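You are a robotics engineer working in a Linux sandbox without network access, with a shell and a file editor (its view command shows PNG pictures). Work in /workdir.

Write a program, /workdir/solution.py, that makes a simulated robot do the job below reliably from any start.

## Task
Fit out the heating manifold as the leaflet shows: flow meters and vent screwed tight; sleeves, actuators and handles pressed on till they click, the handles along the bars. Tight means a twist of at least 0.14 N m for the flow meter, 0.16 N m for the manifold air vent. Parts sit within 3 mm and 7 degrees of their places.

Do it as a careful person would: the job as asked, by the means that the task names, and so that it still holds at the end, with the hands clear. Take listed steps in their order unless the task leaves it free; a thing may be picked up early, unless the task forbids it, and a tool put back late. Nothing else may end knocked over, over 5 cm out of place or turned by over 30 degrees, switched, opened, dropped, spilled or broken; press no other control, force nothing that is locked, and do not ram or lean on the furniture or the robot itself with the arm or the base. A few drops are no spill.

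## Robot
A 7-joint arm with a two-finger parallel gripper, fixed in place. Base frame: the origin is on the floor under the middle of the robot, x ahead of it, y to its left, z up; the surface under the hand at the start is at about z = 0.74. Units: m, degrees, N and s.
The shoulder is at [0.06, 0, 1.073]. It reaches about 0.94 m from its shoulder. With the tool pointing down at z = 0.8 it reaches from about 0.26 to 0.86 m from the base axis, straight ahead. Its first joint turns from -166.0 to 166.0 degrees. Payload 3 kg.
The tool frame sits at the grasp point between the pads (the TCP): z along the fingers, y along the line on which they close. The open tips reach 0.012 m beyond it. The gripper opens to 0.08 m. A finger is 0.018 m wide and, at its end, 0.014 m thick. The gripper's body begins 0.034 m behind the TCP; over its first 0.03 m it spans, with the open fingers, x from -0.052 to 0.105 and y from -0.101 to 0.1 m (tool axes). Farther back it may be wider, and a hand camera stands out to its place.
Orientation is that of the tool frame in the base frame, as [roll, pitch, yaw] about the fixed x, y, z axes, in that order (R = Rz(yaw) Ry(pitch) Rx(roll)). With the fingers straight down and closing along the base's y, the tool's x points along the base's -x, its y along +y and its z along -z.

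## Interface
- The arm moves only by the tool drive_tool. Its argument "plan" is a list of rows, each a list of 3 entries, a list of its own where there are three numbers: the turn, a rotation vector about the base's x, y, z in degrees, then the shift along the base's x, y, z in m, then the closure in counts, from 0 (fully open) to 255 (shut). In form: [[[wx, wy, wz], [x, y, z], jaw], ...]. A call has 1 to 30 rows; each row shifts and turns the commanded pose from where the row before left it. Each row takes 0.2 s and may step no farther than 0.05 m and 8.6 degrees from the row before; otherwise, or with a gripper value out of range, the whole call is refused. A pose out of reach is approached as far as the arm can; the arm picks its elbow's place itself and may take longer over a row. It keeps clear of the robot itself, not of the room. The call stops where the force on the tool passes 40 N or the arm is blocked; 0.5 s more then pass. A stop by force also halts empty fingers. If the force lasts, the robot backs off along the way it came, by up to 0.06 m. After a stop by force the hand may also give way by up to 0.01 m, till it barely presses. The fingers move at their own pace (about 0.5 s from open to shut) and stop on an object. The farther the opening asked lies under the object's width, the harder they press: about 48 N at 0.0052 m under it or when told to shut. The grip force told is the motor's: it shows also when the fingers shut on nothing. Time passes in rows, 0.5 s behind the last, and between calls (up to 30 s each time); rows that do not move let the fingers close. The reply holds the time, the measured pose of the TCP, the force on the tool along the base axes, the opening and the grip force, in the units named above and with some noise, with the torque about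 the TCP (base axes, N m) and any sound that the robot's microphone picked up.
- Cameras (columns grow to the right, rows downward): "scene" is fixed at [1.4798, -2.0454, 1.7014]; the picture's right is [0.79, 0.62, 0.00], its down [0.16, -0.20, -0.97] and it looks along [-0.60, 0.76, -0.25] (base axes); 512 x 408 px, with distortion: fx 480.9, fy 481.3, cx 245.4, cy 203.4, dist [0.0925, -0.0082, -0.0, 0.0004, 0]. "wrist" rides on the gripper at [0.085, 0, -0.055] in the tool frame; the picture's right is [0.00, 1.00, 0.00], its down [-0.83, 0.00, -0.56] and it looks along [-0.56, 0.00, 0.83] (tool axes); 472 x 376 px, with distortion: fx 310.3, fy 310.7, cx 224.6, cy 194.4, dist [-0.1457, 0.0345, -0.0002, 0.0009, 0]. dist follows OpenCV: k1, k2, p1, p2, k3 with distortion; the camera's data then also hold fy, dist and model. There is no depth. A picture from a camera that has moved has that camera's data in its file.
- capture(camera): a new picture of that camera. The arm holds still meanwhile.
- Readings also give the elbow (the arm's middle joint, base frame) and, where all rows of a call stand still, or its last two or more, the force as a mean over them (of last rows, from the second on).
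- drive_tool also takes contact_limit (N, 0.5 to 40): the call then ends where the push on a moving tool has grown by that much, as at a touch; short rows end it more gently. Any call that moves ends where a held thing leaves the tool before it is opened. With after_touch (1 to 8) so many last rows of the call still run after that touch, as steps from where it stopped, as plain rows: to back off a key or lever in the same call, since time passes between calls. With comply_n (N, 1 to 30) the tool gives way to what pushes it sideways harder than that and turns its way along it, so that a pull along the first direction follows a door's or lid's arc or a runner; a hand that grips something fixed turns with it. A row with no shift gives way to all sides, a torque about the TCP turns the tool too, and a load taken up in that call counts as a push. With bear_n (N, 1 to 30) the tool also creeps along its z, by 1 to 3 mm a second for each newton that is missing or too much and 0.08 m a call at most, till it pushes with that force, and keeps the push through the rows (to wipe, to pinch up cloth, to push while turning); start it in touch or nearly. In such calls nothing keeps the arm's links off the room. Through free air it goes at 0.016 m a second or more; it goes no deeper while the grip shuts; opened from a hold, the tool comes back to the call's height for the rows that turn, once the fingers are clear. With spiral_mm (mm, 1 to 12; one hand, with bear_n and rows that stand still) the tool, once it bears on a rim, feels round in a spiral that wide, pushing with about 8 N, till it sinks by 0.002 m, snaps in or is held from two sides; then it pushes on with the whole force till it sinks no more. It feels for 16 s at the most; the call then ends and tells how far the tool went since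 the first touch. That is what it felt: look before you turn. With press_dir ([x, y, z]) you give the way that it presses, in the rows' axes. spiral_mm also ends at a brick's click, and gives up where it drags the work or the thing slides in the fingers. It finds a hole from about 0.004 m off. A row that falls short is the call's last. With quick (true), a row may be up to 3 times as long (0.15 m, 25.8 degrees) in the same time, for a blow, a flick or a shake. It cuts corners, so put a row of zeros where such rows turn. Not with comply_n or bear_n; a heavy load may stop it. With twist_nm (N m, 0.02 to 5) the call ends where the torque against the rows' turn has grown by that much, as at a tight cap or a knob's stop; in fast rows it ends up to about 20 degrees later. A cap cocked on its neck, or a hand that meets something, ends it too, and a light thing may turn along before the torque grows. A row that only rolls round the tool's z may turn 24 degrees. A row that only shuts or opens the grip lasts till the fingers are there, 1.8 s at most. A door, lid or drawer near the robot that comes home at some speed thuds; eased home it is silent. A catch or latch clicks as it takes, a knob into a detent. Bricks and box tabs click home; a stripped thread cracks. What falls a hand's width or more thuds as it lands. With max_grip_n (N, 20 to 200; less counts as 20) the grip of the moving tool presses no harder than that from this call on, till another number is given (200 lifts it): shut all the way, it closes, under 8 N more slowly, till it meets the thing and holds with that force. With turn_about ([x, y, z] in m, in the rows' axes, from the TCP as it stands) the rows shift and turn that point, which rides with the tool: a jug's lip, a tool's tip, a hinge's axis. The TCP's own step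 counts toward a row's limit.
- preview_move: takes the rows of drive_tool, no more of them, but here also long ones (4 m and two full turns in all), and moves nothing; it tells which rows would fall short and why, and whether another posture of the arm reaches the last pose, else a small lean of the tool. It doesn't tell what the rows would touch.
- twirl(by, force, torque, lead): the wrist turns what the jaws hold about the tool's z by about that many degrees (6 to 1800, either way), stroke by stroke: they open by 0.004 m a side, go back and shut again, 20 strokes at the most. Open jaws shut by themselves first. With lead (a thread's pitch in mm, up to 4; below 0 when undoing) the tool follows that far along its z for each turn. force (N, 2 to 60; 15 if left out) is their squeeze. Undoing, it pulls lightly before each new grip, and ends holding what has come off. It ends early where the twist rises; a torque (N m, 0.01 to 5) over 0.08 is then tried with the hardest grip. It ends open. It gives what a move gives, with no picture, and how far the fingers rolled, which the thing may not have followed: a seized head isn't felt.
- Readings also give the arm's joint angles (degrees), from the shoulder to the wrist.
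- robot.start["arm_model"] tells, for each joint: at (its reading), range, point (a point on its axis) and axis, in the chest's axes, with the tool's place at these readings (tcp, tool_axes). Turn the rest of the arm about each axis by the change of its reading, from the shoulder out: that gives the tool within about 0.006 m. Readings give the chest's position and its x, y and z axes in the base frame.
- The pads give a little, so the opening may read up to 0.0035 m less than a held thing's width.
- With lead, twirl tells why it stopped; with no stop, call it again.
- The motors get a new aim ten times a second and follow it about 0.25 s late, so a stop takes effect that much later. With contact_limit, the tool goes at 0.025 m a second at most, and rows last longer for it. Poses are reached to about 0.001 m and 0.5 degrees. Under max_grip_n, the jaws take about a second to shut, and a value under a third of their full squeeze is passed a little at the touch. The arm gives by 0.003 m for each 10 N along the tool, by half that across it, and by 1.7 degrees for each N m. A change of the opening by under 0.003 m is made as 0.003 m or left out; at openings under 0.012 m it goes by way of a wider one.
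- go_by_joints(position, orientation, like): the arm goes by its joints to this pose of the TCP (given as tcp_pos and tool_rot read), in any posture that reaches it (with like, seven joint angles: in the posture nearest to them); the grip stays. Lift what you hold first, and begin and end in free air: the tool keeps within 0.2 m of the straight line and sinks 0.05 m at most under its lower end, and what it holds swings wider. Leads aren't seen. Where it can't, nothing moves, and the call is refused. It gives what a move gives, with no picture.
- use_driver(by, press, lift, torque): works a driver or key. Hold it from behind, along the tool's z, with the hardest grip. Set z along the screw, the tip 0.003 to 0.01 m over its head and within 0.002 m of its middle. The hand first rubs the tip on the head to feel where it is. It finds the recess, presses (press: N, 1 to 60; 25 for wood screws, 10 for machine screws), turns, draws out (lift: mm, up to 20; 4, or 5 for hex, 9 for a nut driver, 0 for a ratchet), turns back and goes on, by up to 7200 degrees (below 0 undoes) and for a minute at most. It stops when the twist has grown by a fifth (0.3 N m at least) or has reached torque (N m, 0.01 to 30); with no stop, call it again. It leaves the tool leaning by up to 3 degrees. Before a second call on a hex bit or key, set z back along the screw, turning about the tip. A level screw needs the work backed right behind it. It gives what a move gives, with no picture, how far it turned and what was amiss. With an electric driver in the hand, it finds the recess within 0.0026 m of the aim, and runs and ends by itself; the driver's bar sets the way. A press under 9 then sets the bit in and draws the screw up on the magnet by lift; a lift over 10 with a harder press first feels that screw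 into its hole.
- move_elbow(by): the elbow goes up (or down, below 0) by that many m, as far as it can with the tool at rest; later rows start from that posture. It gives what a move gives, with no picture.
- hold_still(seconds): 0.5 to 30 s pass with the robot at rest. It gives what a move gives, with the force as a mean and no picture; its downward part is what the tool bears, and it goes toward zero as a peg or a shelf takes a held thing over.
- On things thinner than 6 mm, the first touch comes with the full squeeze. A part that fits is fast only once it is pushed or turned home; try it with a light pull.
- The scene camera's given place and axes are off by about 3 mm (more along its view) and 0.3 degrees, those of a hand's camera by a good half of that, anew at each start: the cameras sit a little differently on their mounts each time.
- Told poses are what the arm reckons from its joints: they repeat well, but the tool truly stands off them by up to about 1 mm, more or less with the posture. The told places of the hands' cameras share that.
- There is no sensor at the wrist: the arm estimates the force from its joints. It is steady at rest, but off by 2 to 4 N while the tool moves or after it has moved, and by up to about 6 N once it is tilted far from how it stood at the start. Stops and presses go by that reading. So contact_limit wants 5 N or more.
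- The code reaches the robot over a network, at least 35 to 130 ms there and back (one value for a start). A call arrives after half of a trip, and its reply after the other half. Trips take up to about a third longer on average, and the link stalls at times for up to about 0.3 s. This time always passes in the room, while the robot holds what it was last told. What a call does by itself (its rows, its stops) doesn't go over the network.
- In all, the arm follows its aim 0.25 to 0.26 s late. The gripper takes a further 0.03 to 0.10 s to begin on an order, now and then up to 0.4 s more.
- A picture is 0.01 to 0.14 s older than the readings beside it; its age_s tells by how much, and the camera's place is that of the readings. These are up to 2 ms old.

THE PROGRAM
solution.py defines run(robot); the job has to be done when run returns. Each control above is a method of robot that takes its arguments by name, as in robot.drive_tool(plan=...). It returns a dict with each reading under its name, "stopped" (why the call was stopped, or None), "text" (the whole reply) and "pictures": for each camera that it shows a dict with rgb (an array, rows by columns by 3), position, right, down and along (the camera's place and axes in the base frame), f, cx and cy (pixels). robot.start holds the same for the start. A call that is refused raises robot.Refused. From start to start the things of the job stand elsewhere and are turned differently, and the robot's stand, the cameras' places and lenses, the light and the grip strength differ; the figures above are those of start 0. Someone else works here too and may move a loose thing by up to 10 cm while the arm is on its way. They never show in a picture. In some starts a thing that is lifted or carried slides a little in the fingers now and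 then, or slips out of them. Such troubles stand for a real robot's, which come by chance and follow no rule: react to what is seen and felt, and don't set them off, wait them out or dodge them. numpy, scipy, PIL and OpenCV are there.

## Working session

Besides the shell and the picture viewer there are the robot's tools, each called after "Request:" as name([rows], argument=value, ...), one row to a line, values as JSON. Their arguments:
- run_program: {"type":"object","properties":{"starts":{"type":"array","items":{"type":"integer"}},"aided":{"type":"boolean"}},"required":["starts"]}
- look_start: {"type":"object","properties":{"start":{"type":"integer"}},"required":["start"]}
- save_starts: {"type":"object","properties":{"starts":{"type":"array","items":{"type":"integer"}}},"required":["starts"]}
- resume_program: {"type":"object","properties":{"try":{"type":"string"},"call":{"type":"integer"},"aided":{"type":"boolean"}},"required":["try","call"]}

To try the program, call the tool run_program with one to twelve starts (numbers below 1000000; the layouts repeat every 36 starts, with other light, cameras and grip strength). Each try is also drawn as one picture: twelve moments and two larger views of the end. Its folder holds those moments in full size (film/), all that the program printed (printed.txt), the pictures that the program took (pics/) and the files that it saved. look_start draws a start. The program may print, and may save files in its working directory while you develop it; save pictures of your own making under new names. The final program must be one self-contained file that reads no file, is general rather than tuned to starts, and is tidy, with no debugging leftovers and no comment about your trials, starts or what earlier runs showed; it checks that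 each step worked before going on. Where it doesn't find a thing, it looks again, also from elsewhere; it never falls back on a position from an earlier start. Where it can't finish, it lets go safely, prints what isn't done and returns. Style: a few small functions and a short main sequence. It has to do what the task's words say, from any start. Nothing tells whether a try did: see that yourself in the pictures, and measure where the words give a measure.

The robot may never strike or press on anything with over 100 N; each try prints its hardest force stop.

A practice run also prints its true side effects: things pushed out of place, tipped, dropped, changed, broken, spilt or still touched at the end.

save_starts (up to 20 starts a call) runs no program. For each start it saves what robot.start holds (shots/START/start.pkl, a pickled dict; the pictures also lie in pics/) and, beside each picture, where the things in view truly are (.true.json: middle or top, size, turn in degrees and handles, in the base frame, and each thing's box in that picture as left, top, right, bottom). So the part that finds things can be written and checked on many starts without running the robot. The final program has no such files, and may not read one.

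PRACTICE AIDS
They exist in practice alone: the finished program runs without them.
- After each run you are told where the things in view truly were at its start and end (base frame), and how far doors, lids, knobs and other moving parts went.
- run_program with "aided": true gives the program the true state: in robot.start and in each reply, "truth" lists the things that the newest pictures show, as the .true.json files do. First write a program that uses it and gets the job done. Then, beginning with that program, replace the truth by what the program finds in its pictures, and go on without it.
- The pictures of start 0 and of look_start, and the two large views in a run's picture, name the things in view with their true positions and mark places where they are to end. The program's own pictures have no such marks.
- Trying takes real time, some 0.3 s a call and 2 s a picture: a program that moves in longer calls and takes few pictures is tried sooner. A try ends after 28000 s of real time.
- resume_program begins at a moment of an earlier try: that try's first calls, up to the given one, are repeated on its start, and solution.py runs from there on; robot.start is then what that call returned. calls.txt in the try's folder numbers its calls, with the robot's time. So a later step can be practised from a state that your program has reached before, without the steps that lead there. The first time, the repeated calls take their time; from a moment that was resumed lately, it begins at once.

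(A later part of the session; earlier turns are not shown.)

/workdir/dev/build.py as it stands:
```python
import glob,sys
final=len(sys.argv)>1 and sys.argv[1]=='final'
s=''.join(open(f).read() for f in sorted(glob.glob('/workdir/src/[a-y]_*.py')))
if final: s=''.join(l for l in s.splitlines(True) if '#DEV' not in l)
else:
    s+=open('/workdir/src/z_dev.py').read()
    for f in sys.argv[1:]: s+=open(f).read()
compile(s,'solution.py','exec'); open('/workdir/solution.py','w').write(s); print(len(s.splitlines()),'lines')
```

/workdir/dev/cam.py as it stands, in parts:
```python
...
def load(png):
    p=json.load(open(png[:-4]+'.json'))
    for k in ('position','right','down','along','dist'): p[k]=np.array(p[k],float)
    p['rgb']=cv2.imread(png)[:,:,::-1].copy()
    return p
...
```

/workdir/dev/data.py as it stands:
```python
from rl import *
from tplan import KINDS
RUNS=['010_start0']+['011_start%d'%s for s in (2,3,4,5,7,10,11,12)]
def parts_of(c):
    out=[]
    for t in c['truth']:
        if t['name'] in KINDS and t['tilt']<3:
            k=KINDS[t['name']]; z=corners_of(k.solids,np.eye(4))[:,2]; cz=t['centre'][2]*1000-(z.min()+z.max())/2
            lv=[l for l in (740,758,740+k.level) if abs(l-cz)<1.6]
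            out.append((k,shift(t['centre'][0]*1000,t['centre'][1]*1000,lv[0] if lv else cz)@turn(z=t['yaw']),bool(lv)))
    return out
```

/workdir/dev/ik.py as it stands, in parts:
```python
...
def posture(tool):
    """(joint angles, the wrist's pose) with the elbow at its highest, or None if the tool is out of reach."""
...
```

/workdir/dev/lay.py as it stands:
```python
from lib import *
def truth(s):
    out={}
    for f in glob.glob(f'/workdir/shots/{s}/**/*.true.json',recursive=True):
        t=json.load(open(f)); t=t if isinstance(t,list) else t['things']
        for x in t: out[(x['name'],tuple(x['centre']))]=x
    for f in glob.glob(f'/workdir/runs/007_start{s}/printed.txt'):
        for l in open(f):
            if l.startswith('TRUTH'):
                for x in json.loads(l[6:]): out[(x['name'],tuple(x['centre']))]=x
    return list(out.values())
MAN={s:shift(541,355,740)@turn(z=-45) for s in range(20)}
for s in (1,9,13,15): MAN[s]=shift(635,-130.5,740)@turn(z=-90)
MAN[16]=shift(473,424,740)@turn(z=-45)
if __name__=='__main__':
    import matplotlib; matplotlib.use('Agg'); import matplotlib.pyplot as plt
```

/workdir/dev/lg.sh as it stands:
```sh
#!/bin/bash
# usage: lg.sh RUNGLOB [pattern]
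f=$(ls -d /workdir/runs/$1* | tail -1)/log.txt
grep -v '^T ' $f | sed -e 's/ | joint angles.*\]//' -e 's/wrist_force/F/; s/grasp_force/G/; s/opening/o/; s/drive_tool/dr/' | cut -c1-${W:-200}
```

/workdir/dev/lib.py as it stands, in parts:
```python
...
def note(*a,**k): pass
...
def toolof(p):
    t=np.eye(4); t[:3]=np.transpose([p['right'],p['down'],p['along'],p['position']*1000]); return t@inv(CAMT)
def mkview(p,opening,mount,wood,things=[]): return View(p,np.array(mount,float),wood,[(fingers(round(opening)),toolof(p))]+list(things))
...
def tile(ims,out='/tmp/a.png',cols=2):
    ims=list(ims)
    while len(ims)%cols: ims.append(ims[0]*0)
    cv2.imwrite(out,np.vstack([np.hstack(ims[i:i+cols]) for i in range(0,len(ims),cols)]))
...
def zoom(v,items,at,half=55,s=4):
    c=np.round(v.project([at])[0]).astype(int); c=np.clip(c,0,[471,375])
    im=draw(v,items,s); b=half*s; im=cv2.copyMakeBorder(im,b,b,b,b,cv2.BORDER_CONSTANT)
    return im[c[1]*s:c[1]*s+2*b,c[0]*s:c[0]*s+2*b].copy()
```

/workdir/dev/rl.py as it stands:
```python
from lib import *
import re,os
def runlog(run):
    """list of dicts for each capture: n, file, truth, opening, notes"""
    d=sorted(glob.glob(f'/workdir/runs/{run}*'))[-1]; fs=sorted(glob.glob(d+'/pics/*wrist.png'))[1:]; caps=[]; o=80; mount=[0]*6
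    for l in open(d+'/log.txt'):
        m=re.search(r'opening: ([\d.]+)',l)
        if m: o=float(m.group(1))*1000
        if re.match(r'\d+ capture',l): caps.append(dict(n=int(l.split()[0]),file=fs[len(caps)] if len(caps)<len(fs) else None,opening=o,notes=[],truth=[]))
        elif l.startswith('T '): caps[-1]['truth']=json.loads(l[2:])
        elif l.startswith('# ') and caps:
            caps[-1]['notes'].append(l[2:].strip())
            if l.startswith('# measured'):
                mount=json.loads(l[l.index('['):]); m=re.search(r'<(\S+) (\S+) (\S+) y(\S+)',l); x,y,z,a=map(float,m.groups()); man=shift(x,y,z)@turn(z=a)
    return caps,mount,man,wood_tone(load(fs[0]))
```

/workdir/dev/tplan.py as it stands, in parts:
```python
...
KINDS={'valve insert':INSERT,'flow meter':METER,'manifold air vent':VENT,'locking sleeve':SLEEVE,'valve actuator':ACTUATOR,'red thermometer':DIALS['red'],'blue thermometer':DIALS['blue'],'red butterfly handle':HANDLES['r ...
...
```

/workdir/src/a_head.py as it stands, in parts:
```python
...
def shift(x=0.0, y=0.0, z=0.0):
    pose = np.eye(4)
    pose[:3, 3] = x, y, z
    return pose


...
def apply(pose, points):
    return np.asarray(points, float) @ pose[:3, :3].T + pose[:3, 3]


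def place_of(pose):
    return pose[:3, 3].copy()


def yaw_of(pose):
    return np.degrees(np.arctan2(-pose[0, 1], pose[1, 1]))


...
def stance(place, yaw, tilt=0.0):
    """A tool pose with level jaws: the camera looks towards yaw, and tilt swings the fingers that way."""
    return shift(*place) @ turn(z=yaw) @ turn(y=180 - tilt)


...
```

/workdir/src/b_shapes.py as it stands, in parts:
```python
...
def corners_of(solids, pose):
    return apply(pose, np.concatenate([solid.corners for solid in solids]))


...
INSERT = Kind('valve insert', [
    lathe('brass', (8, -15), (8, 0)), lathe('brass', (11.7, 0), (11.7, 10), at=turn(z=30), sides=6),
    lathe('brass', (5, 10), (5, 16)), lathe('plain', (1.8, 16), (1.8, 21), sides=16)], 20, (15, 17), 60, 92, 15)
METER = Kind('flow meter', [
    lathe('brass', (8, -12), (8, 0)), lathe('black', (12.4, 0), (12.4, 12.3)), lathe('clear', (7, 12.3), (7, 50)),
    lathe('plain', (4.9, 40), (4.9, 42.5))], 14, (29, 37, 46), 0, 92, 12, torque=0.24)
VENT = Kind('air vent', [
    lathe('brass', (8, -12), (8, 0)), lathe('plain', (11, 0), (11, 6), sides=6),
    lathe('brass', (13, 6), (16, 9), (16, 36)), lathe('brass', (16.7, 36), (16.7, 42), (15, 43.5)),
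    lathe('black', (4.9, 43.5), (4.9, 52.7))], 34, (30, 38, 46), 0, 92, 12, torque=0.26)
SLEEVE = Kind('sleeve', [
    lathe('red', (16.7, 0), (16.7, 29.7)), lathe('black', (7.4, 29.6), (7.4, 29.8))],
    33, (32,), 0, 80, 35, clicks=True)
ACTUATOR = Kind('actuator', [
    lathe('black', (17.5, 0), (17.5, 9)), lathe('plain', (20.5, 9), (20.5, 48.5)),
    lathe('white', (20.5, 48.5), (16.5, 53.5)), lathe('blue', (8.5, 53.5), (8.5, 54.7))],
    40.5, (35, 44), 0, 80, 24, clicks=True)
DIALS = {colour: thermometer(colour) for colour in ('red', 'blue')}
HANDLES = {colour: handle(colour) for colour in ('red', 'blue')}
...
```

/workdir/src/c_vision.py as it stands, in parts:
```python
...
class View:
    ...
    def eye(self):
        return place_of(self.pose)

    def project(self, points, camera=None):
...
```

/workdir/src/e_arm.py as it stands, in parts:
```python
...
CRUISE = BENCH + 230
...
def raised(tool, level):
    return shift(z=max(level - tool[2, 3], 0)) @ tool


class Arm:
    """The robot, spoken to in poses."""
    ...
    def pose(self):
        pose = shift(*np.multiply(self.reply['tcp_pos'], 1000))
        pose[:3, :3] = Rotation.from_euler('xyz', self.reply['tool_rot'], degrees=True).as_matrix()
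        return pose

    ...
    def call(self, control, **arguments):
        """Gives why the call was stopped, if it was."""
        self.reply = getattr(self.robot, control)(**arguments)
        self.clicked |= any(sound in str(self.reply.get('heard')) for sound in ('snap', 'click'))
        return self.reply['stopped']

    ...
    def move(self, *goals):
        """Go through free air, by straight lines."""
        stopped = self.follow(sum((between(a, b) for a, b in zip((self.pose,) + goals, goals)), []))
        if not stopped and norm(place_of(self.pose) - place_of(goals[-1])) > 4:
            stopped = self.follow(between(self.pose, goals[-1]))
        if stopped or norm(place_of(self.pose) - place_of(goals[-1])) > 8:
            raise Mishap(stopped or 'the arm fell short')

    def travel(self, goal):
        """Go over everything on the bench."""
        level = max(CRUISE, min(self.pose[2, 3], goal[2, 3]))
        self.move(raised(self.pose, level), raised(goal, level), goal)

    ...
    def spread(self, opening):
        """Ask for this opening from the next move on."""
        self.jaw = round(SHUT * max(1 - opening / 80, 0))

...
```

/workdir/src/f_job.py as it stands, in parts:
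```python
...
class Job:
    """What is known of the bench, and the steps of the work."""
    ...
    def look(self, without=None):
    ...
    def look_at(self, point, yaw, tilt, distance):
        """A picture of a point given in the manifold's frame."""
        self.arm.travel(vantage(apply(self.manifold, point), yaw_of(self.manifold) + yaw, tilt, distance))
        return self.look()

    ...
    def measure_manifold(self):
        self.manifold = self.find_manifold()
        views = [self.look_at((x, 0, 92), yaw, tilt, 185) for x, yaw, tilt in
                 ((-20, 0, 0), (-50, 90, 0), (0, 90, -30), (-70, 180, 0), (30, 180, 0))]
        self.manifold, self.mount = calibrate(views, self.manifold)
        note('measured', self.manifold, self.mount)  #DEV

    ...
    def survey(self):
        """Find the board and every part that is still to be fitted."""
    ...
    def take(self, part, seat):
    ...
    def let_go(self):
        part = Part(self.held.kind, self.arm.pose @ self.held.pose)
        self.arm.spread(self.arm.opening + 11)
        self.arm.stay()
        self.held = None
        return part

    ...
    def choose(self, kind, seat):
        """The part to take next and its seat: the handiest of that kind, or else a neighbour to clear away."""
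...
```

```bash
cd /workdir && cat > dev/x_drop.py <<'E'
def _travel(self, goal):
    level = max(CRUISE, min(self.pose[2, 3], goal[2, 3]))
    self.move(raised(self.pose, level), raised(goal, level))
    p = posture(raised(goal, level))
    if p and abs(self.reply['joint angles'][2]) > 12:
        try: self.call('go_by_joints', position=self.reply['tcp_pos'], orientation=self.reply['tool_rot'], like=p[0].tolist())
        except self.robot.Refused as e: note('refused', e)
    if norm(self.pose - goal) > 3: self.move(goal)
Arm.travel = _travel
def _run(robot):
    job = Job(robot); arm = job.arm
    job.measure_manifold(); job.survey()
    rng = np.random.default_rng(int(abs(job.mount[0]) * 1000))
    for k, kind in enumerate([INSERT, METER, VENT, DIALS['blue'], DIALS['red'], SLEEVE, SLEEVE, ACTUATOR, HANDLES['blue'], INSERT, HANDLES['red']]):
        try:
            part, _ = job.choose(kind, job.manifold @ shift(0, 0, 200))
            job.take(part, job.manifold @ shift(0, 0, 200))
        except Mishap as e:
            note('skip', e); arm.spread(80); arm.move(raised(arm.pose, CRUISE)); continue
        arm.travel(stance(apply(job.manifold, (-150 + 75 * (k % 6), -190 - 40 * (k // 6), 110)), yaw_of(job.manifold) + 180 + rng.uniform(-60, 0), rng.uniform(-50, 0)))
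        job.look(); job.let_go(); arm.spread(80); arm.move(raised(arm.pose, CRUISE))
    seen = {}
    for x, y in [(-150, -170), (0, -130), (200, -150), (0, 0)]:
        job.look_at((x, y, 0), 180, -34.2, 420)
        for t in _STATE['truth']:
            q = apply(inv(job.manifold), np.array(t['centre']) * 1000)
            if -300 < q[1] < -100 and q[0] < 300 and 0 < q[2] < 60 and 'board' not in t['name'] and (t['tilt'] > 5 or 'handle' not in t['name']): seen[t['name'], tuple(np.round(q / 15))] = q
    for q in seen.values():
        for yaw, tilt in ((rng.uniform(40, 180), -10), (rng.uniform(40, 180), -45)):
            tool = stance(apply(job.manifold, (q[0], q[1], 95)), yaw_of(job.manifold) + yaw, tilt)
            if posture(tool) and posture(raised(tool, CRUISE)) and q[1] < -160:
                try: arm.travel(tool); job.look()
                except Mishap as e: note('skip', e)
E
python3 dev/build.py dev/ik.py dev/x_drop.py
```

```text
1093 lines
```

Request:
run_program(starts=[36,41,46,47], aided=true)

```text
start 36: the program ran to its end; ended at 296 s after 194 calls; force stops 0; side effects: none; picture: runs/012_start36/film.png
truly, at the start (base frame, m): valve insert middle [0.163, 0.484, 0.761], turned -14.0 degrees; valve insert middle [0.229, 0.467, 0.761], turned 3.0 degrees; valve insert middle [0.295, 0.45, 0.761], turned 20.0 degrees; red thermometer middle [0.197, 0.615, 0.757], turned -14.0 degrees; blue thermometer middle [0.263, 0.599, 0.757], turned -14.0 degrees; valve actuator middle [0.794, 0.345, 0.767], turned -76.0 degrees; flow meter middle [0.18, 0.55, 0.777], turned -14.0 degrees; locking sleeve middle [0.635, 0.18, 0.755], turned -66.0 degrees; valve actuator middle [0.79, 0.219, 0.767], turned -72.0 degrees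; flow meter middle [0.246, 0.533, 0.777], turned -14.0 degrees; locking sleeve middle [0.71, 0.245, 0.755], turned -79.0 degrees; valve actuator middle [0.88, 0.298, 0.767], turned -61.0 degrees; flow meter middle [0.312, 0.516, 0.777], turned -14.0 degrees; locking sleeve middle [0.64, 0.086, 0.755], turned -36.0 degrees; manifold air vent middle [0.329, 0.582, 0.778], turned -14.0 degrees; red butterfly handle middle [0.51, 0.155, 0.751], turned -64.0 degrees
truly, at the end (base frame, m): 
real 747 s

start 41: the program ran to its end; ended at 339 s after 221 calls; force stops 0; side effects: none; picture: runs/012_start41/film.png
truly, at the start (base frame, m): valve actuator middle [0.746, 0.302, 0.767], turned -83.0 degrees; locking sleeve middle [0.645, 0.247, 0.755], turned -17.0 degrees; valve actuator middle [0.842, 0.311, 0.767], turned -47.0 degrees; locking sleeve middle [0.612, 0.195, 0.755], turned -24.0 degrees; valve actuator middle [0.859, 0.214, 0.767], turned -48.0 degrees; locking sleeve middle [0.771, 0.096, 0.755], turned -46.0 degrees; manifold air vent middle [0.375, 0.694, 0.778], turned -14.0 degrees; red butterfly handle middle [0.648, 0.115, 0.751], turned -16.0 degrees; blue butterfly handle middle [0.588, 0.035, 0.751], turned -16.0 degrees
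truly, at the end (base frame, m): valve insert middle [0.44, 0.13, 0.75], turned -112.0 degrees; red thermometer middle [0.511, 0.188, 0.754], turned 40.0 degrees; blue thermometer middle [0.482, 0.121, 0.754], turned -31.0 degrees; valve actuator middle [0.329, 0.357, 0.761], turned 8.0 degrees; locking sleeve middle [0.645, 0.247, 0.755], turned -17.0 degrees; valve actuator middle [0.842, 0.311, 0.767], turned -47.0 degrees; locking sleeve middle [0.27, 0.289, 0.755], turned 102.0 degrees; valve actuator middle [0.859, 0.214, 0.767], turned -48.0 degrees; locking sleeve middle [0.637, 0.147, 0.757], turned -27.0 degrees; manifold air vent middle [0.394, 0.252, 0.756], turned 23.0 degrees; red butterfly handle middle [0.648, 0.114, 0.751], turned -16.0 degrees; blue butterfly handle middle [0.378, 0.21, 0.751], turned 108.0 degrees; drilled parts board middle [0.292, 0.645, 0.749], turned -14.0 degrees
real 838 s

start 46: the program ran to its end; ended at 336 s after 231 calls; force stops 0; side effects: hm lock2 on the floor; picture: runs/012_start46/film.png
truly, at the start (base frame, m): valve insert middle [0.152, 0.46, 0.761], turned -26.0 degrees; valve insert middle [0.213, 0.43, 0.761], turned -9.0 degrees; valve insert middle [0.275, 0.401, 0.761], turned 8.0 degrees; red thermometer middle [0.211, 0.582, 0.757], turned -26.0 degrees; blue thermometer middle [0.272, 0.553, 0.757], turned -26.0 degrees; valve actuator middle [0.742, 0.264, 0.767], turned -10.0 degrees; flow meter middle [0.181, 0.521, 0.777], turned -26.0 degrees; locking sleeve middle [0.517, 0.21, 0.755], turned -42.0 degrees; valve actuator middle [0.826, 0.354, 0.767], turned -83.0 degrees; flow meter middle [0.243, 0.492, 0.777], turned -26.0 degrees; locking sleeve middle [0.694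, 0.15, 0.755], turned -31.0 degrees; valve actuator middle [0.869, 0.218, 0.767], turned -72.0 degrees; flow meter middle [0.304, 0.462, 0.777], turned -26.0 degrees; locking sleeve middle [0.834, 0.14, 0.755], turned -26.0 degrees; manifold air vent middle [0.333, 0.523, 0.778], turned -26.0 degrees; red butterfly handle middle [0.567, 0.099, 0.751], turned -22.0 degrees
truly, at the end (base frame, m): valve insert middle [0.445, 0.068, 0.75], turned -172.0 degrees; red thermometer middle [0.397, 0.235, 0.754], turned 101.0 degrees; blue thermometer middle [0.476, 0.292, 0.754], turned 29.0 degrees; valve actuator middle [0.336, 0.341, 0.761], turned -35.0 degrees; locking sleeve middle [0.517, 0.21, 0.755], turned -42.0 degrees; valve actuator middle [0.826, 0.354, 0.767], turned -83.0 degrees; locking sleeve middle [0.583, 0.037, 0.757], turned 33.0 degrees; valve actuator middle [0.869, 0.218, 0.767], turned -72.0 degrees; manifold air vent middle [0.383, 0.315, 0.756], turned -139.0 degrees; red butterfly handle middle [0.517, 0.05, 0.751], turned 129.0 degrees; blue butterfly handle middle [0.387, 0.065, 0.75], turned 89.0 degrees
real 852 s

start 47: the program ran to its end; ended at 276 s after 186 calls; force stops 0; side effects: hm lock1 on the floor; picture: runs/012_start47/film.png
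truly, at the start (base frame, m): valve insert middle [0.177, 0.656, 0.761], turned -58.0 degrees; valve insert middle [0.212, 0.598, 0.761], turned -41.0 degrees; valve insert middle [0.248, 0.54, 0.761], turned -24.0 degrees; red thermometer middle [0.293, 0.727, 0.757], turned -58.0 degrees; blue thermometer middle [0.328, 0.669, 0.757], turned -58.0 degrees; valve actuator middle [0.795, 0.383, 0.767], turned -41.0 degrees; flow meter middle [0.235, 0.691, 0.777], turned -58.0 degrees; locking sleeve middle [0.52, 0.202, 0.755], turned -28.0 degrees; valve actuator middle [0.76, 0.241, 0.767], turned -63.0 degrees; flow meter middle [0.27, 0.633, 0.777], turned -58.0 degrees; locking sleeve middle [0.806, 0.2, 0.755], turned -50.0 degrees; valve actuator middle [0.894, 0.262, 0.767], turned -58.0 degrees; flow meter middle [0.306, 0.575, 0.777], turned -58.0 degrees; locking sleeve middle [0.792, 0.103, 0.755], turned -55.0 degrees; manifold air vent middle [0.364, 0.611, 0.778], turned -58.0 degrees; red butterfly handle middle [0.555, 0.077, 0.751], turned -11.0 degrees
truly, at the end (base frame, m): 
real 724 s
```

```bash
cd /workdir && grep -hB1 go_by runs/012_start41/log.txt | grep -v '^--' | sed -e 's/wrist_force.*joint angles/J/; s/{.position.*}//' | cut -c1-170 | head -10; grep -hE 'refused|skip|left the' runs/012*/log.txt | cut -c1-170 | sort | uniq -c; cat > dev/t.py <<'E'
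from data import *
ims=[]
for run in ['012_start%d'%s for s in (36,41,46,47)]:
    caps,mount,man,wood=runlog(run); seen={}
    last=max(i for i,c in enumerate(caps) if c['opening']<60)
    for c in caps[last+1:]:
        p=load(c['file']); v=mkview(p,80,mount,wood)
        for t in c['truth']:
            if t['name'] in KINDS:
                q=np.array(t['centre'])*1000; m=apply(inv(man),q)
                if t['tilt']>5: 
                    d=norm(q-v.eye); u=v.project([q])[0]; key=(t['name'],tuple(np.round(q/12)))
                    if key not in seen or (d<seen[key][0] and 50<u[0]<420 and 50<u[1]<290): seen[key]=(d,v,q,t,m)
    print(run,'; '.join('%s %s t%d'%(t['name'].split()[-1][:5],m.round().astype(int).tolist(),t['tilt']) for d,v,q,t,m in seen.values()))
    for d,v,q,t,m in seen.values():
        h=int(310*42/d); im=cv2.resize(zoom(v,[],q,h,2),(190,190)); cv2.putText(im,'%s t%d'%(t['name'].split()[-1][:6],t['tilt']),(3,14),0,0.5,(0,255,0),1); ims.append((t['name'].split()[-1],im))
ims.sort(key=lambda a:a[0]); tile([i for _,i in ims],cols=9)
E
python3 dev/t.py
```

```text
6 drive_tool {'plan': 13} t=9.7 p=[491.7, 372.6, 969.3] r=[-179.7, 0.0, -135.1] J: [22.1, 11.3, 19.3, 120.7, -5.3, 48.7, -0.4]
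7 go_by_joints  t=11.0 p=[491.8, 372.4, 969.4] r=[-179.8, 0.0, -135.4] J: [36.0, 10.7, 5.0, 120.7, -1.5, 48.6, -2.8]
13 drive_tool {'plan': 14} t=18.3 p=[504.6, 387.0, 969.3] r=[-179.8, 0.1, -45.0] J: [26.4, 14.0, 15.2, 116.7, -4.7, 49.7, -90.8]
14 go_by_joints  t=19.4 p=[504.5, 386.8, 969.5] r=[-179.8, 0.1, -45.2] J: [37.3, 13.5, 3.8, 116.7, -1.0, 49.6, -93.1]
28 drive_tool {'plan': 10} t=44.2 p=[653.8, 58.4, 1067.0] r=[-179.9, -34.0, -44.8] J: [23.8, 1.5, -13.4, 123.6, -42.3, 42.2, -95.9]
29 go_by_joints  t=45.5 p=[654.5, 58.1, 1066.9] r=[-179.9, -34.1, -44.9] J: [23.8, 1.6, -13.4, 123.5, -42.4, 42.3, -95.7]
33 drive_tool {'plan': 15} t=51.6 p=[244.5, 440.7, 1067.2] r=[-179.7, -34.2, -45.0] J: [58.3, -1.2, 19.9, 120.8, -28.2, 81.5, -47.3]
34 go_by_joints  t=52.8 p=[245.2, 440.8, 1067.1] r=[-179.8, -34.1, -44.9] J: [58.2, -1.1, 19.9, 120.8, -28.2, 81.4, -47.5]
36 drive_tool {'plan': 6} t=55.8 p=[413.7, 568.3, 1066.7] r=[-179.8, -34.2, -45.2] J: [56.2, 30.9, 15.0, 77.9, -38.2, 89.2, -58.3]
37 go_by_joints  t=57.0 p=[413.8, 568.3, 1066.7] r=[-179.9, -34.1, -45.2] J: [65.9, 30.1, 1.6, 78.4, -32.1, 86.7, -61.1]
      1 # skip no flow meter is to be seen
      1 # skip something is in the way of the blue handle
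      1 # skip something is in the way of the red handle
      1 # skip stopped in row 5: the held thing left the tool; the commanded pose is now the measured one
      1 # skip the red handle is no longer there
      1 134 drive_tool {'plan': 5} t=197.4 p=[759.9, 241.0, 953.9] r=[179.7, 0.4, -100.1] wrist_force: [0.3, -0.4, 0.1] | opening: 0.0 | grasp_force: 34.6 | joint angles: [26.4, 
012_start36 
012_start41 inser [-236, -158, 10] t90; inser [89, -231, 10] t90; therm [98, -140, 14] t180; therm [125, -208, 14] t180; actua [-150, -150, 21] t90; meter [-151, -90, 11] t99; sleev [216, -80, 17] t90; vent [-30, -178, 16] t88
012_start46 inser [136, -272, 11] t90; inser [-215, -243, 11] t90; therm [-16, -188, 15] t180; therm [0, -92, 15] t180; actua [-134, -156, 22] t90; meter [-166, -173, 12] t99; sleev [256, -197, 18] t90; sleev [-293, -429, -722] t90; vent [-82, -141, 17] t88; handl [97, -315, 11] t90
012_start47 
```

View /tmp/a.png

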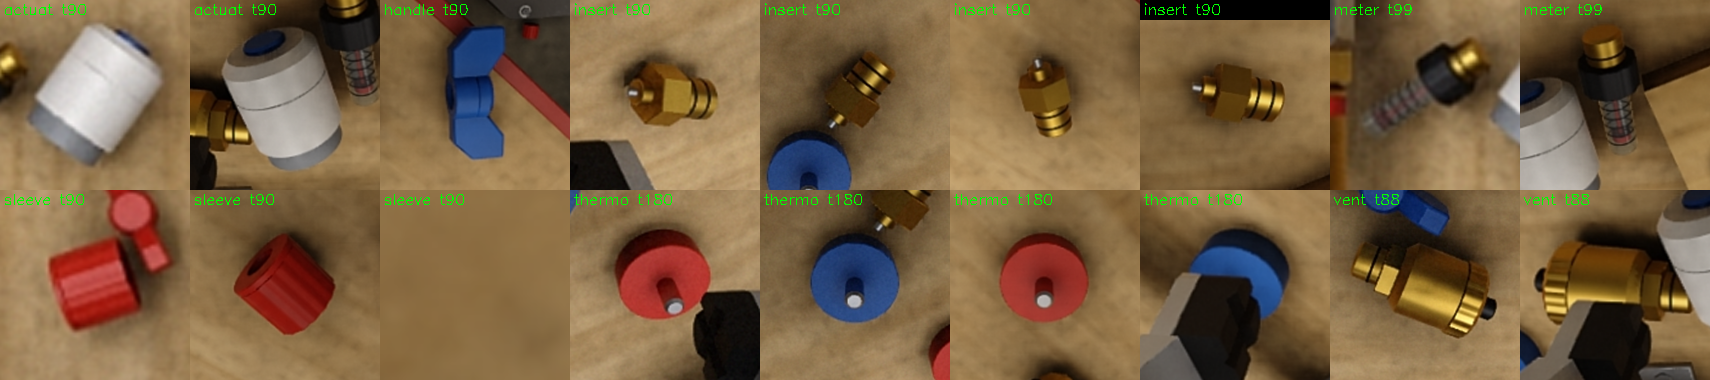

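```bash
cd /workdir && W=150 dev/lg.sh 012_start36 | tail -4; python3 dev/slides.py 012; for r in 012_start36 012_start41 012_start46 012_start47; do W=140 dev/lg.sh $r | grep -B2 '# skip' | grep -vE '^--|capture' ; done; cat > dev/t.py <<'E'
from data import *
ims=[]
def best(run,kind,want,n):
    caps,mount,man,wood=runlog(run); out=[]
    for c in caps:
        if any(x.startswith(want) for x in c['notes']):
            p=load(c['file']); v=mkview(p,c['opening'],mount,wood); tool=toolof(p)
            ps=[(norm(apply(inv(tool),place_of(q))),q) for k,q,_ in parts_of(c) if k is kind]
            if ps and min(a for a,_ in ps)<(60 if want=='held' else 125):
                q=min(ps,key=lambda a:a[0])[1]; mid=apply(q,(0,0,corners_of(kind.solids,np.eye(4))[:,2].mean())); d=norm(mid-v.eye)
                out.append(cv2.resize(zoom(v,[(kind.solids,q)],mid,int(310*(36 if kind is ACTUATOR else 28)/d),4),(380,380),interpolation=cv2.INTER_AREA))
    return out[:n]
for k in (ACTUATOR,INSERT): ims+=best('011_start5',k,'recog',2)+best('011_start5',k,'held',1)+best('011_start5',k,'check',1)
tile(ims,cols=4)
E
python3 dev/t.py
```

```text
191 capture
192 dr {'plan': 7} t=295.0 p=[512.8, 385.3, 1067.2] r=[179.9, -33.9, -45.0] F: [0.1, -1.9, 2.9] | o: 0.08 | G: 0.1
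193 go_by_joints {'position': [0.5128, 0.3853, 1.0672], 'orientation': [179.9, -33.9, -45.0], 'like': [49.63484103063177, 10.035363044403063, 0.0, 108
194 capture
012_start36 
012_start41 
012_start46 
012_start47 LEFT@134:actu z954
163 dr {'plan': 1} t=247.7 p=[639.8, -7.3, 793.7] r=[180.0, -0.1, -79.3] F: [-1.0, -1.1, 0.2] | o: 0.0378 | G: 0.2
164 dr {'plan': 10, 'contact_limit': 7} t=249.3 p=[640.5, -8.4, 785.0] r=[180.0, 0.0, -79.3] F: [0.0, -1.1, 0.0] | o: 0.0378 | G: 0.1 | stop
# skip something is in the way of the blue handle
# recognise red handle 0.21 0.16 <509.7 157.8 739.7 y124.9 l0.0>
# skip the red handle is no longer there
183 dr {'plan': 2} t=280.1 p=[647.8, 114.7, 794.8] r=[-180.0, -0.1, 163.0] F: [1.2, 0.4, 0.0] | o: 0.0381 | G: 0.0
184 dr {'plan': 10, 'contact_limit': 7} t=281.8 p=[648.5, 114.3, 782.6] r=[179.8, -0.1, 163.0] F: [0.8, 0.4, 1.9] | o: 0.0381 | G: 0.0 | sto
# skip something is in the way of the red handle
51 dr {'plan': 1} t=72.0 p=[300.8, 329.3, 849.9] r=[-179.8, -5.2, -76.9] F: [1.5, 0.9, 1.9] | mean force: [1.52, 0.99, 1.97] | o: 0.0304 | G
52 dr {'plan': 3} t=73.1 p=[300.4, 329.7, 970.3] r=[-179.9, -4.9, -77.0] F: [1.1, 1.5, -1.9] | o: 0.0794 | G: 0.1
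# skip no flow meter is to be seen
133 dr {'plan': 1, 'max_grip_n': 45} t=195.9 p=[760.3, 241.3, 773.5] r=[-179.8, 0.2, -100.1] F: [-0.2, 2.2, 0.8] | mean force: [-0.21, 2.25,
134 dr {'plan': 5} t=197.4 p=[759.9, 241.0, 953.9] r=[179.7, 0.4, -100.1] F: [0.3, -0.4, 0.1] | o: 0.0 | G: 34.6 | stopped in row 5: the hel
# skip stopped in row 5: the held thing left the tool; the commanded pose is now the measured one
```

View /tmp/a.png

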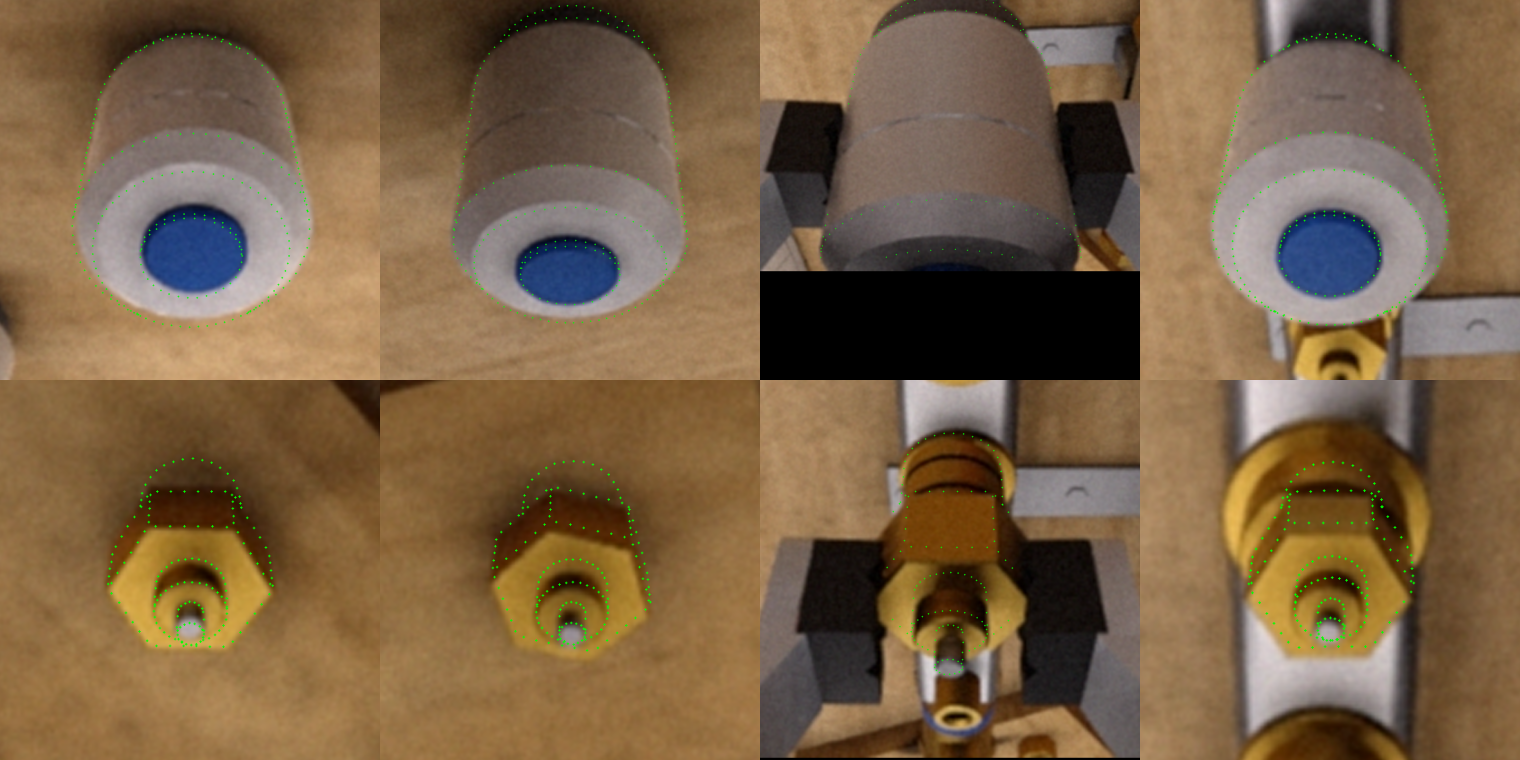

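```bash
cd /workdir && wc -l src/* dev/* && cat src/a_head.py src/b_shapes.py
```

```text
   86 src/a_head.py
  164 src/b_shapes.py
  210 src/c_vision.py
   93 src/d_plan.py
   89 src/e_arm.py
  340 src/f_job.py
   50 src/z_dev.py
   46 dev/base.py
    8 dev/build.py
   51 dev/cam.py
   11 dev/data.py
   28 dev/ik.py
   16 dev/lay.py
    4 dev/lg.sh
   30 dev/lib.py
   21 dev/meas.py
   17 dev/moves.py
   15 dev/rl.py
    7 dev/sh.py
   21 dev/slides.py
   14 dev/t.py
   17 dev/t1.py
   12 dev/t2.py
   10 dev/t3.py
   46 dev/t4.py
   32 dev/tplan.py
   33 dev/x_drop.py
   15 dev/x_short.py
 1486 total
"""Fit out the heating manifold as its leaflet shows, guided by the wrist camera.

Lengths are in mm and angles in degrees; a pose is a 4 x 4 matrix in the base frame.
"""
from dataclasses import dataclass
from functools import lru_cache
from itertools import product

import cv2
import numpy as np
from numpy.linalg import inv, norm
from scipy.optimize import least_squares
from scipy.spatial import ConvexHull
from scipy.spatial.transform import Rotation

BENCH = 740
SHOULDER = np.array([60, 0, 1073])


class Mishap(Exception):
    """A step did not work out."""


# ---------------------------------------------------------------- poses

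def shift(x=0.0, y=0.0, z=0.0):
    pose = np.eye(4)
    pose[:3, 3] = x, y, z
    return pose


def turn(x=0.0, y=0.0, z=0.0):
    pose = np.eye(4)
    pose[:3, :3] = cv2.Rodrigues(np.radians([float(x), y, z]))[0]
    return pose


def nudge(six):
    return shift(*six[:3]) @ turn(*six[3:])


def apply(pose, points):
    return np.asarray(points, float) @ pose[:3, :3].T + pose[:3, 3]


def place_of(pose):
    return pose[:3, 3].copy()


def yaw_of(pose):
    return np.degrees(np.arctan2(-pose[0, 1], pose[1, 1]))


def lean_of(pose):
    return np.degrees(np.arccos(np.clip(pose[2, 2], -1, 1)))


def apart(a, b):
    return norm(a[:2, 3] - b[:2, 3])


def wrap(angle, period=360):
    return (angle + period / 2) % period - period / 2


def unit(vectors):
    return vectors / (norm(vectors, axis=-1, keepdims=True) + 1e-9)


def stance(place, yaw, tilt=0.0):
    """A tool pose with level jaws: the camera looks towards yaw, and tilt swings the fingers that way."""
    return shift(*place) @ turn(z=yaw) @ turn(y=180 - tilt)


def tilt_of(tool):
    fingers = (turn(z=-yaw_of(tool)) @ tool)[:3, 2]
    return np.degrees(np.arctan2(fingers[0], -fingers[2]))


def bearing(tool):
    return np.degrees(np.arctan2(tool[1, 3] - SHOULDER[1], tool[0, 3] - SHOULDER[0]))


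def twist_of(tool):
    """How far the wrist is turned from the middle of its range."""
    return wrap(yaw_of(tool) - bearing(tool) - 45)


# ---------------------------------------------------------------- shapes

class Solid:
    """A convex piece of a thing, with points along its edges."""

    def __init__(self, colour, corners):
        self.colour, self.corners = colour, np.asarray(corners, float)
        hull = ConvexHull(self.corners)
        self.planes = np.unique(hull.equations.round(5), axis=0)
        edges = []
        for face, side in product(range(len(hull.simplices)), range(3)):
            other = hull.neighbors[face, side]
            normals = hull.equations[[face, other], :3]
            if other > face and normals[0] @ normals[1] < 0.9999:
                a, b = self.corners[np.delete(hull.simplices[face], side)]
                count = max(1, round(norm(b - a) / 2))
                edges += [[a + (b - a) * (k + 0.5) / count, unit(b - a), *normals] for k in range(count)]
        self.edges = np.array(edges)

    def outside(self, points):
        """How far each point lies beyond each face."""
        return points @ self.planes[:, :3].T + self.planes[:, 3]

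    def hides(self, points, eye, margin):
        rate = (eye - points) @ self.planes[:, :3].T + 1e-9
        reach = (margin - self.outside(points)) / rate
        return np.where(rate < 0, reach, 0).max(axis=1) < np.where(rate > 0, reach, 1).min(axis=1)

    def skin(self, step=5):
        """Points spread over the surface."""
        spans = zip(self.corners.min(axis=0), self.corners.max(axis=0))
        grid = np.array(list(product(*[np.linspace(a, b, int((b - a) / step) + 2) for a, b in spans])))
        depth = self.outside(grid).max(axis=1)
        return np.r_[grid[(depth < 0.01) & (depth > 1 - step)], self.edges[::2, 0], self.corners]


def lathe(colour, *rings, at=np.eye(4), sides=32):
    """The solid spanned by rings, each (radius, height)."""
    angle = np.arange(sides) * 2 * np.pi / sides
    return Solid(colour, apply(at, [[r * np.cos(a), r * np.sin(a), z] for r, z in rings for a in angle]))


def loft(colour, *levels):
    """The solid spanned by rectangles, each (x range, y range, z)."""
    return Solid(colour, [(x, y, z) for xs, ys, z in levels for x in xs for y in ys])


def corners_of(solids, pose):
    return apply(pose, np.concatenate([solid.corners for solid in solids]))


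def outline(solids, eye):
    """Points and directions of the creases and contours that show from the eye."""
    solids = [solid for solid in solids if solid.colour != 'clear']
    edges = np.concatenate([solid.edges for solid in solids])
    facing = np.einsum('nij,nj->ni', edges[:, 2:], eye - edges[:, 0]) > 0
    crease = (edges[:, 2] * edges[:, 3]).sum(axis=1) < 0.88
    edges = edges[(facing[:, 0] != facing[:, 1]) | (crease & facing[:, 0])]
    for solid in solids:
        edges = edges[~solid.hides(edges[:, 0], eye, -0.15)]
    return edges[:, 0], edges[:, 1]


@lru_cache
def fingers(opening):
    """The fingers in the tool's frame."""
    def span(side, inner, outer):
        return side * (opening / 2 + inner), side * (opening / 2 + outer)
    return [loft('plain', *[((-half, half), span(side, inner, outer), z) for half, inner, outer, z in levels])
            for side in (-1, 1)
            for levels in ([(9, 0, 14, 12), (9.5, 0, 15.5, -8)], [(9.5, 3, 16, -7), (11, 6, 29, -34)])]


PALM = [loft('plain', ((-17, 17), (-101, 101), -33), ((-26, 26), (-104, 104), -60), ((-33, 33), (-104, 104), -100)),
        loft('plain', ((-53, 0), (-25, 25), -44), ((-53, 0), (-25, 25), -100)),
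        loft('plain', ((72, 98), (-15, 15), -47), ((66, 107), (-15, 15), -58), ((66, 107), (-15, 15), -90)),
        loft('plain', ((0, 70), (-15, 15), -66), ((0, 70), (-15, 15), -100)),
        lathe('plain', (50, -100), (55, -260), sides=12)]


@dataclass(eq=False)
class Kind:
    """A sort of part; its origin is on its axis, at the face that it sits on."""
    name: str
    solids: list
    width: float    # between the pads
    grips: tuple    # heights on the axis to hold it at, the best first
    period: int     # a turn that leaves it looking the same, 0 if it is round
    level: float    # height of its seat over the bench
    entry: float    # how far above its seat it meets the fitting
    torque: float = 0.0     # N m to screw it tight with
    clicks: bool = False


def thermometer(colour):
    solids = [lathe('plain', (3.8, -15), (3.8, 0)), lathe(colour, (19.5, 0), (19.5, 12.3), (18.3, 13.3)),
              lathe('white', (14.2, 13.2), (14.2, 13.4))]
    return Kind(f'{colour} thermometer', solids, 38, (15, 18), 0, 92, 15)


def handle(colour):
    wing = [(6, 0), (17, 0), (27.7, 8), (27.7, 21.7), (17.5, 21.7), (6, 12)]
    solids = [Solid(colour, [(side * x, y, z) for x, z in wing for y in (-4.5, 4.5)]) for side in (-1, 1)]
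    solids.append(lathe(colour, (9.7, 0), (9.7, 14.8), (8.3, 16)))
    return Kind(f'{colour} handle', solids, 19.4, (15, 18), 180, 84, 8, clicks=True)


INSERT = Kind('valve insert', [
    lathe('brass', (8, -15), (8, 0)), lathe('brass', (11.7, 0), (11.7, 10), at=turn(z=30), sides=6),
    lathe('brass', (5, 10), (5, 16)), lathe('plain', (1.8, 16), (1.8, 21), sides=16)], 20, (15, 17), 60, 92, 15)
METER = Kind('flow meter', [
    lathe('brass', (8, -12), (8, 0)), lathe('black', (12.4, 0), (12.4, 12.3)), lathe('clear', (7, 12.3), (7, 50)),
    lathe('plain', (4.9, 40), (4.9, 42.5))], 14, (29, 37, 46), 0, 92, 12, torque=0.24)
VENT = Kind('air vent', [
    lathe('brass', (8, -12), (8, 0)), lathe('plain', (11, 0), (11, 6), sides=6),
    lathe('brass', (13, 6), (16, 9), (16, 36)), lathe('brass', (16.7, 36), (16.7, 42), (15, 43.5)),
    lathe('black', (4.9, 43.5), (4.9, 52.7))], 34, (30, 38, 46), 0, 92, 12, torque=0.26)
SLEEVE = Kind('sleeve', [
    lathe('red', (16.7, 0), (16.7, 29.7)), lathe('black', (7.4, 29.6), (7.4, 29.8))],
    33, (32,), 0, 80, 35, clicks=True)
ACTUATOR = Kind('actuator', [
    lathe('black', (17.5, 0), (17.5, 9)), lathe('plain', (20.5, 9), (20.5, 48.5)),
    lathe('white', (20.5, 48.5), (16.5, 53.5)), lathe('blue', (8.5, 53.5), (8.5, 54.7))],
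    40.5, (35, 44), 0, 80, 24, clicks=True)
DIALS = {colour: thermometer(colour) for colour in ('red', 'blue')}
HANDLES = {colour: handle(colour) for colour in ('red', 'blue')}

# The board's frame lies on its top, at its middle hole.
BOARD = [loft('wood', ((-100, 100), (-100, 100), -18), ((-100, 100), (-100, 100), 0))]
HOLE = [lathe('black', (8, -0.2), (8, 0))]
HOLES = [(kind, shift(x, y)) for (y, x), kind in zip(product((-68, 0, 68), repeat=2),
                                                     [INSERT] * 3 + [METER] * 3 + [*DIALS.values(), VENT])]

# The manifold's frame lies on the bench under its middle; x runs from the valves to the vent.
FLOW, RETURN = -52, 52
PORTS, POCKET, STEM, END = (55, 0, -55), -112, -175, 113


def bar(y, colour):
    """One bar's body, and the fittings on it whose edges can be measured."""
    along = shift(0, y, 60) @ turn(y=90)
    body = [loft('white', ((-131, 131), (y - 16, y + 16), 44), ((-131, 131), (y - 16, y + 16), 76)),
            lathe('brass', (17, -213), (17, -131), at=along, sides=12),
            lathe('brass', (19.5, -213), (19.5, -200), at=along, sides=12),
            lathe(colour, (17.2, -161), (17.2, -153), at=along, sides=12),
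            lathe('brass', (10, 76), (10, 82), at=shift(END, y), sides=12)]
    fittings = [lathe('brass', (8.8, 74), (8.8, 83.8), at=shift(STEM, y)),
                lathe('white', (4, 83.8), (4, 92), at=shift(STEM, y), sides=20)]
    fittings += [lathe('brass', (16.3, 76), (16.3, 79.3), at=shift(x, y)) for x in PORTS]
    for x, outer, inner in [(POCKET, 8.8, 5.8)] + [(x, 12.8, 9.6) for x in PORTS + (END,) * (y == FLOW)]:
        fittings += [lathe('brass', (outer, 76), (outer, 92), at=shift(x, y)),
                     lathe('plain', (inner, 91.9), (inner, 92.1), at=shift(x, y))]
    return body, fittings


BODY, FITTINGS = (sum(pieces, []) for pieces in zip(bar(FLOW, 'red'), bar(RETURN, 'blue')))

# The leaflet's steps in their order: what goes where on the manifold.
LEAFLET = ([(INSERT, x, RETURN) for x in PORTS] + [(METER, x, FLOW) for x in PORTS] + [(VENT, END, FLOW)]
           + [(SLEEVE, x, FLOW) for x in PORTS] + [(ACTUATOR, x, RETURN) for x in PORTS]
           + [(DIALS['blue'], POCKET, RETURN), (DIALS['red'], POCKET, FLOW)]
           + [(HANDLES['blue'], STEM, RETURN), (HANDLES['red'], STEM, FLOW)])
```

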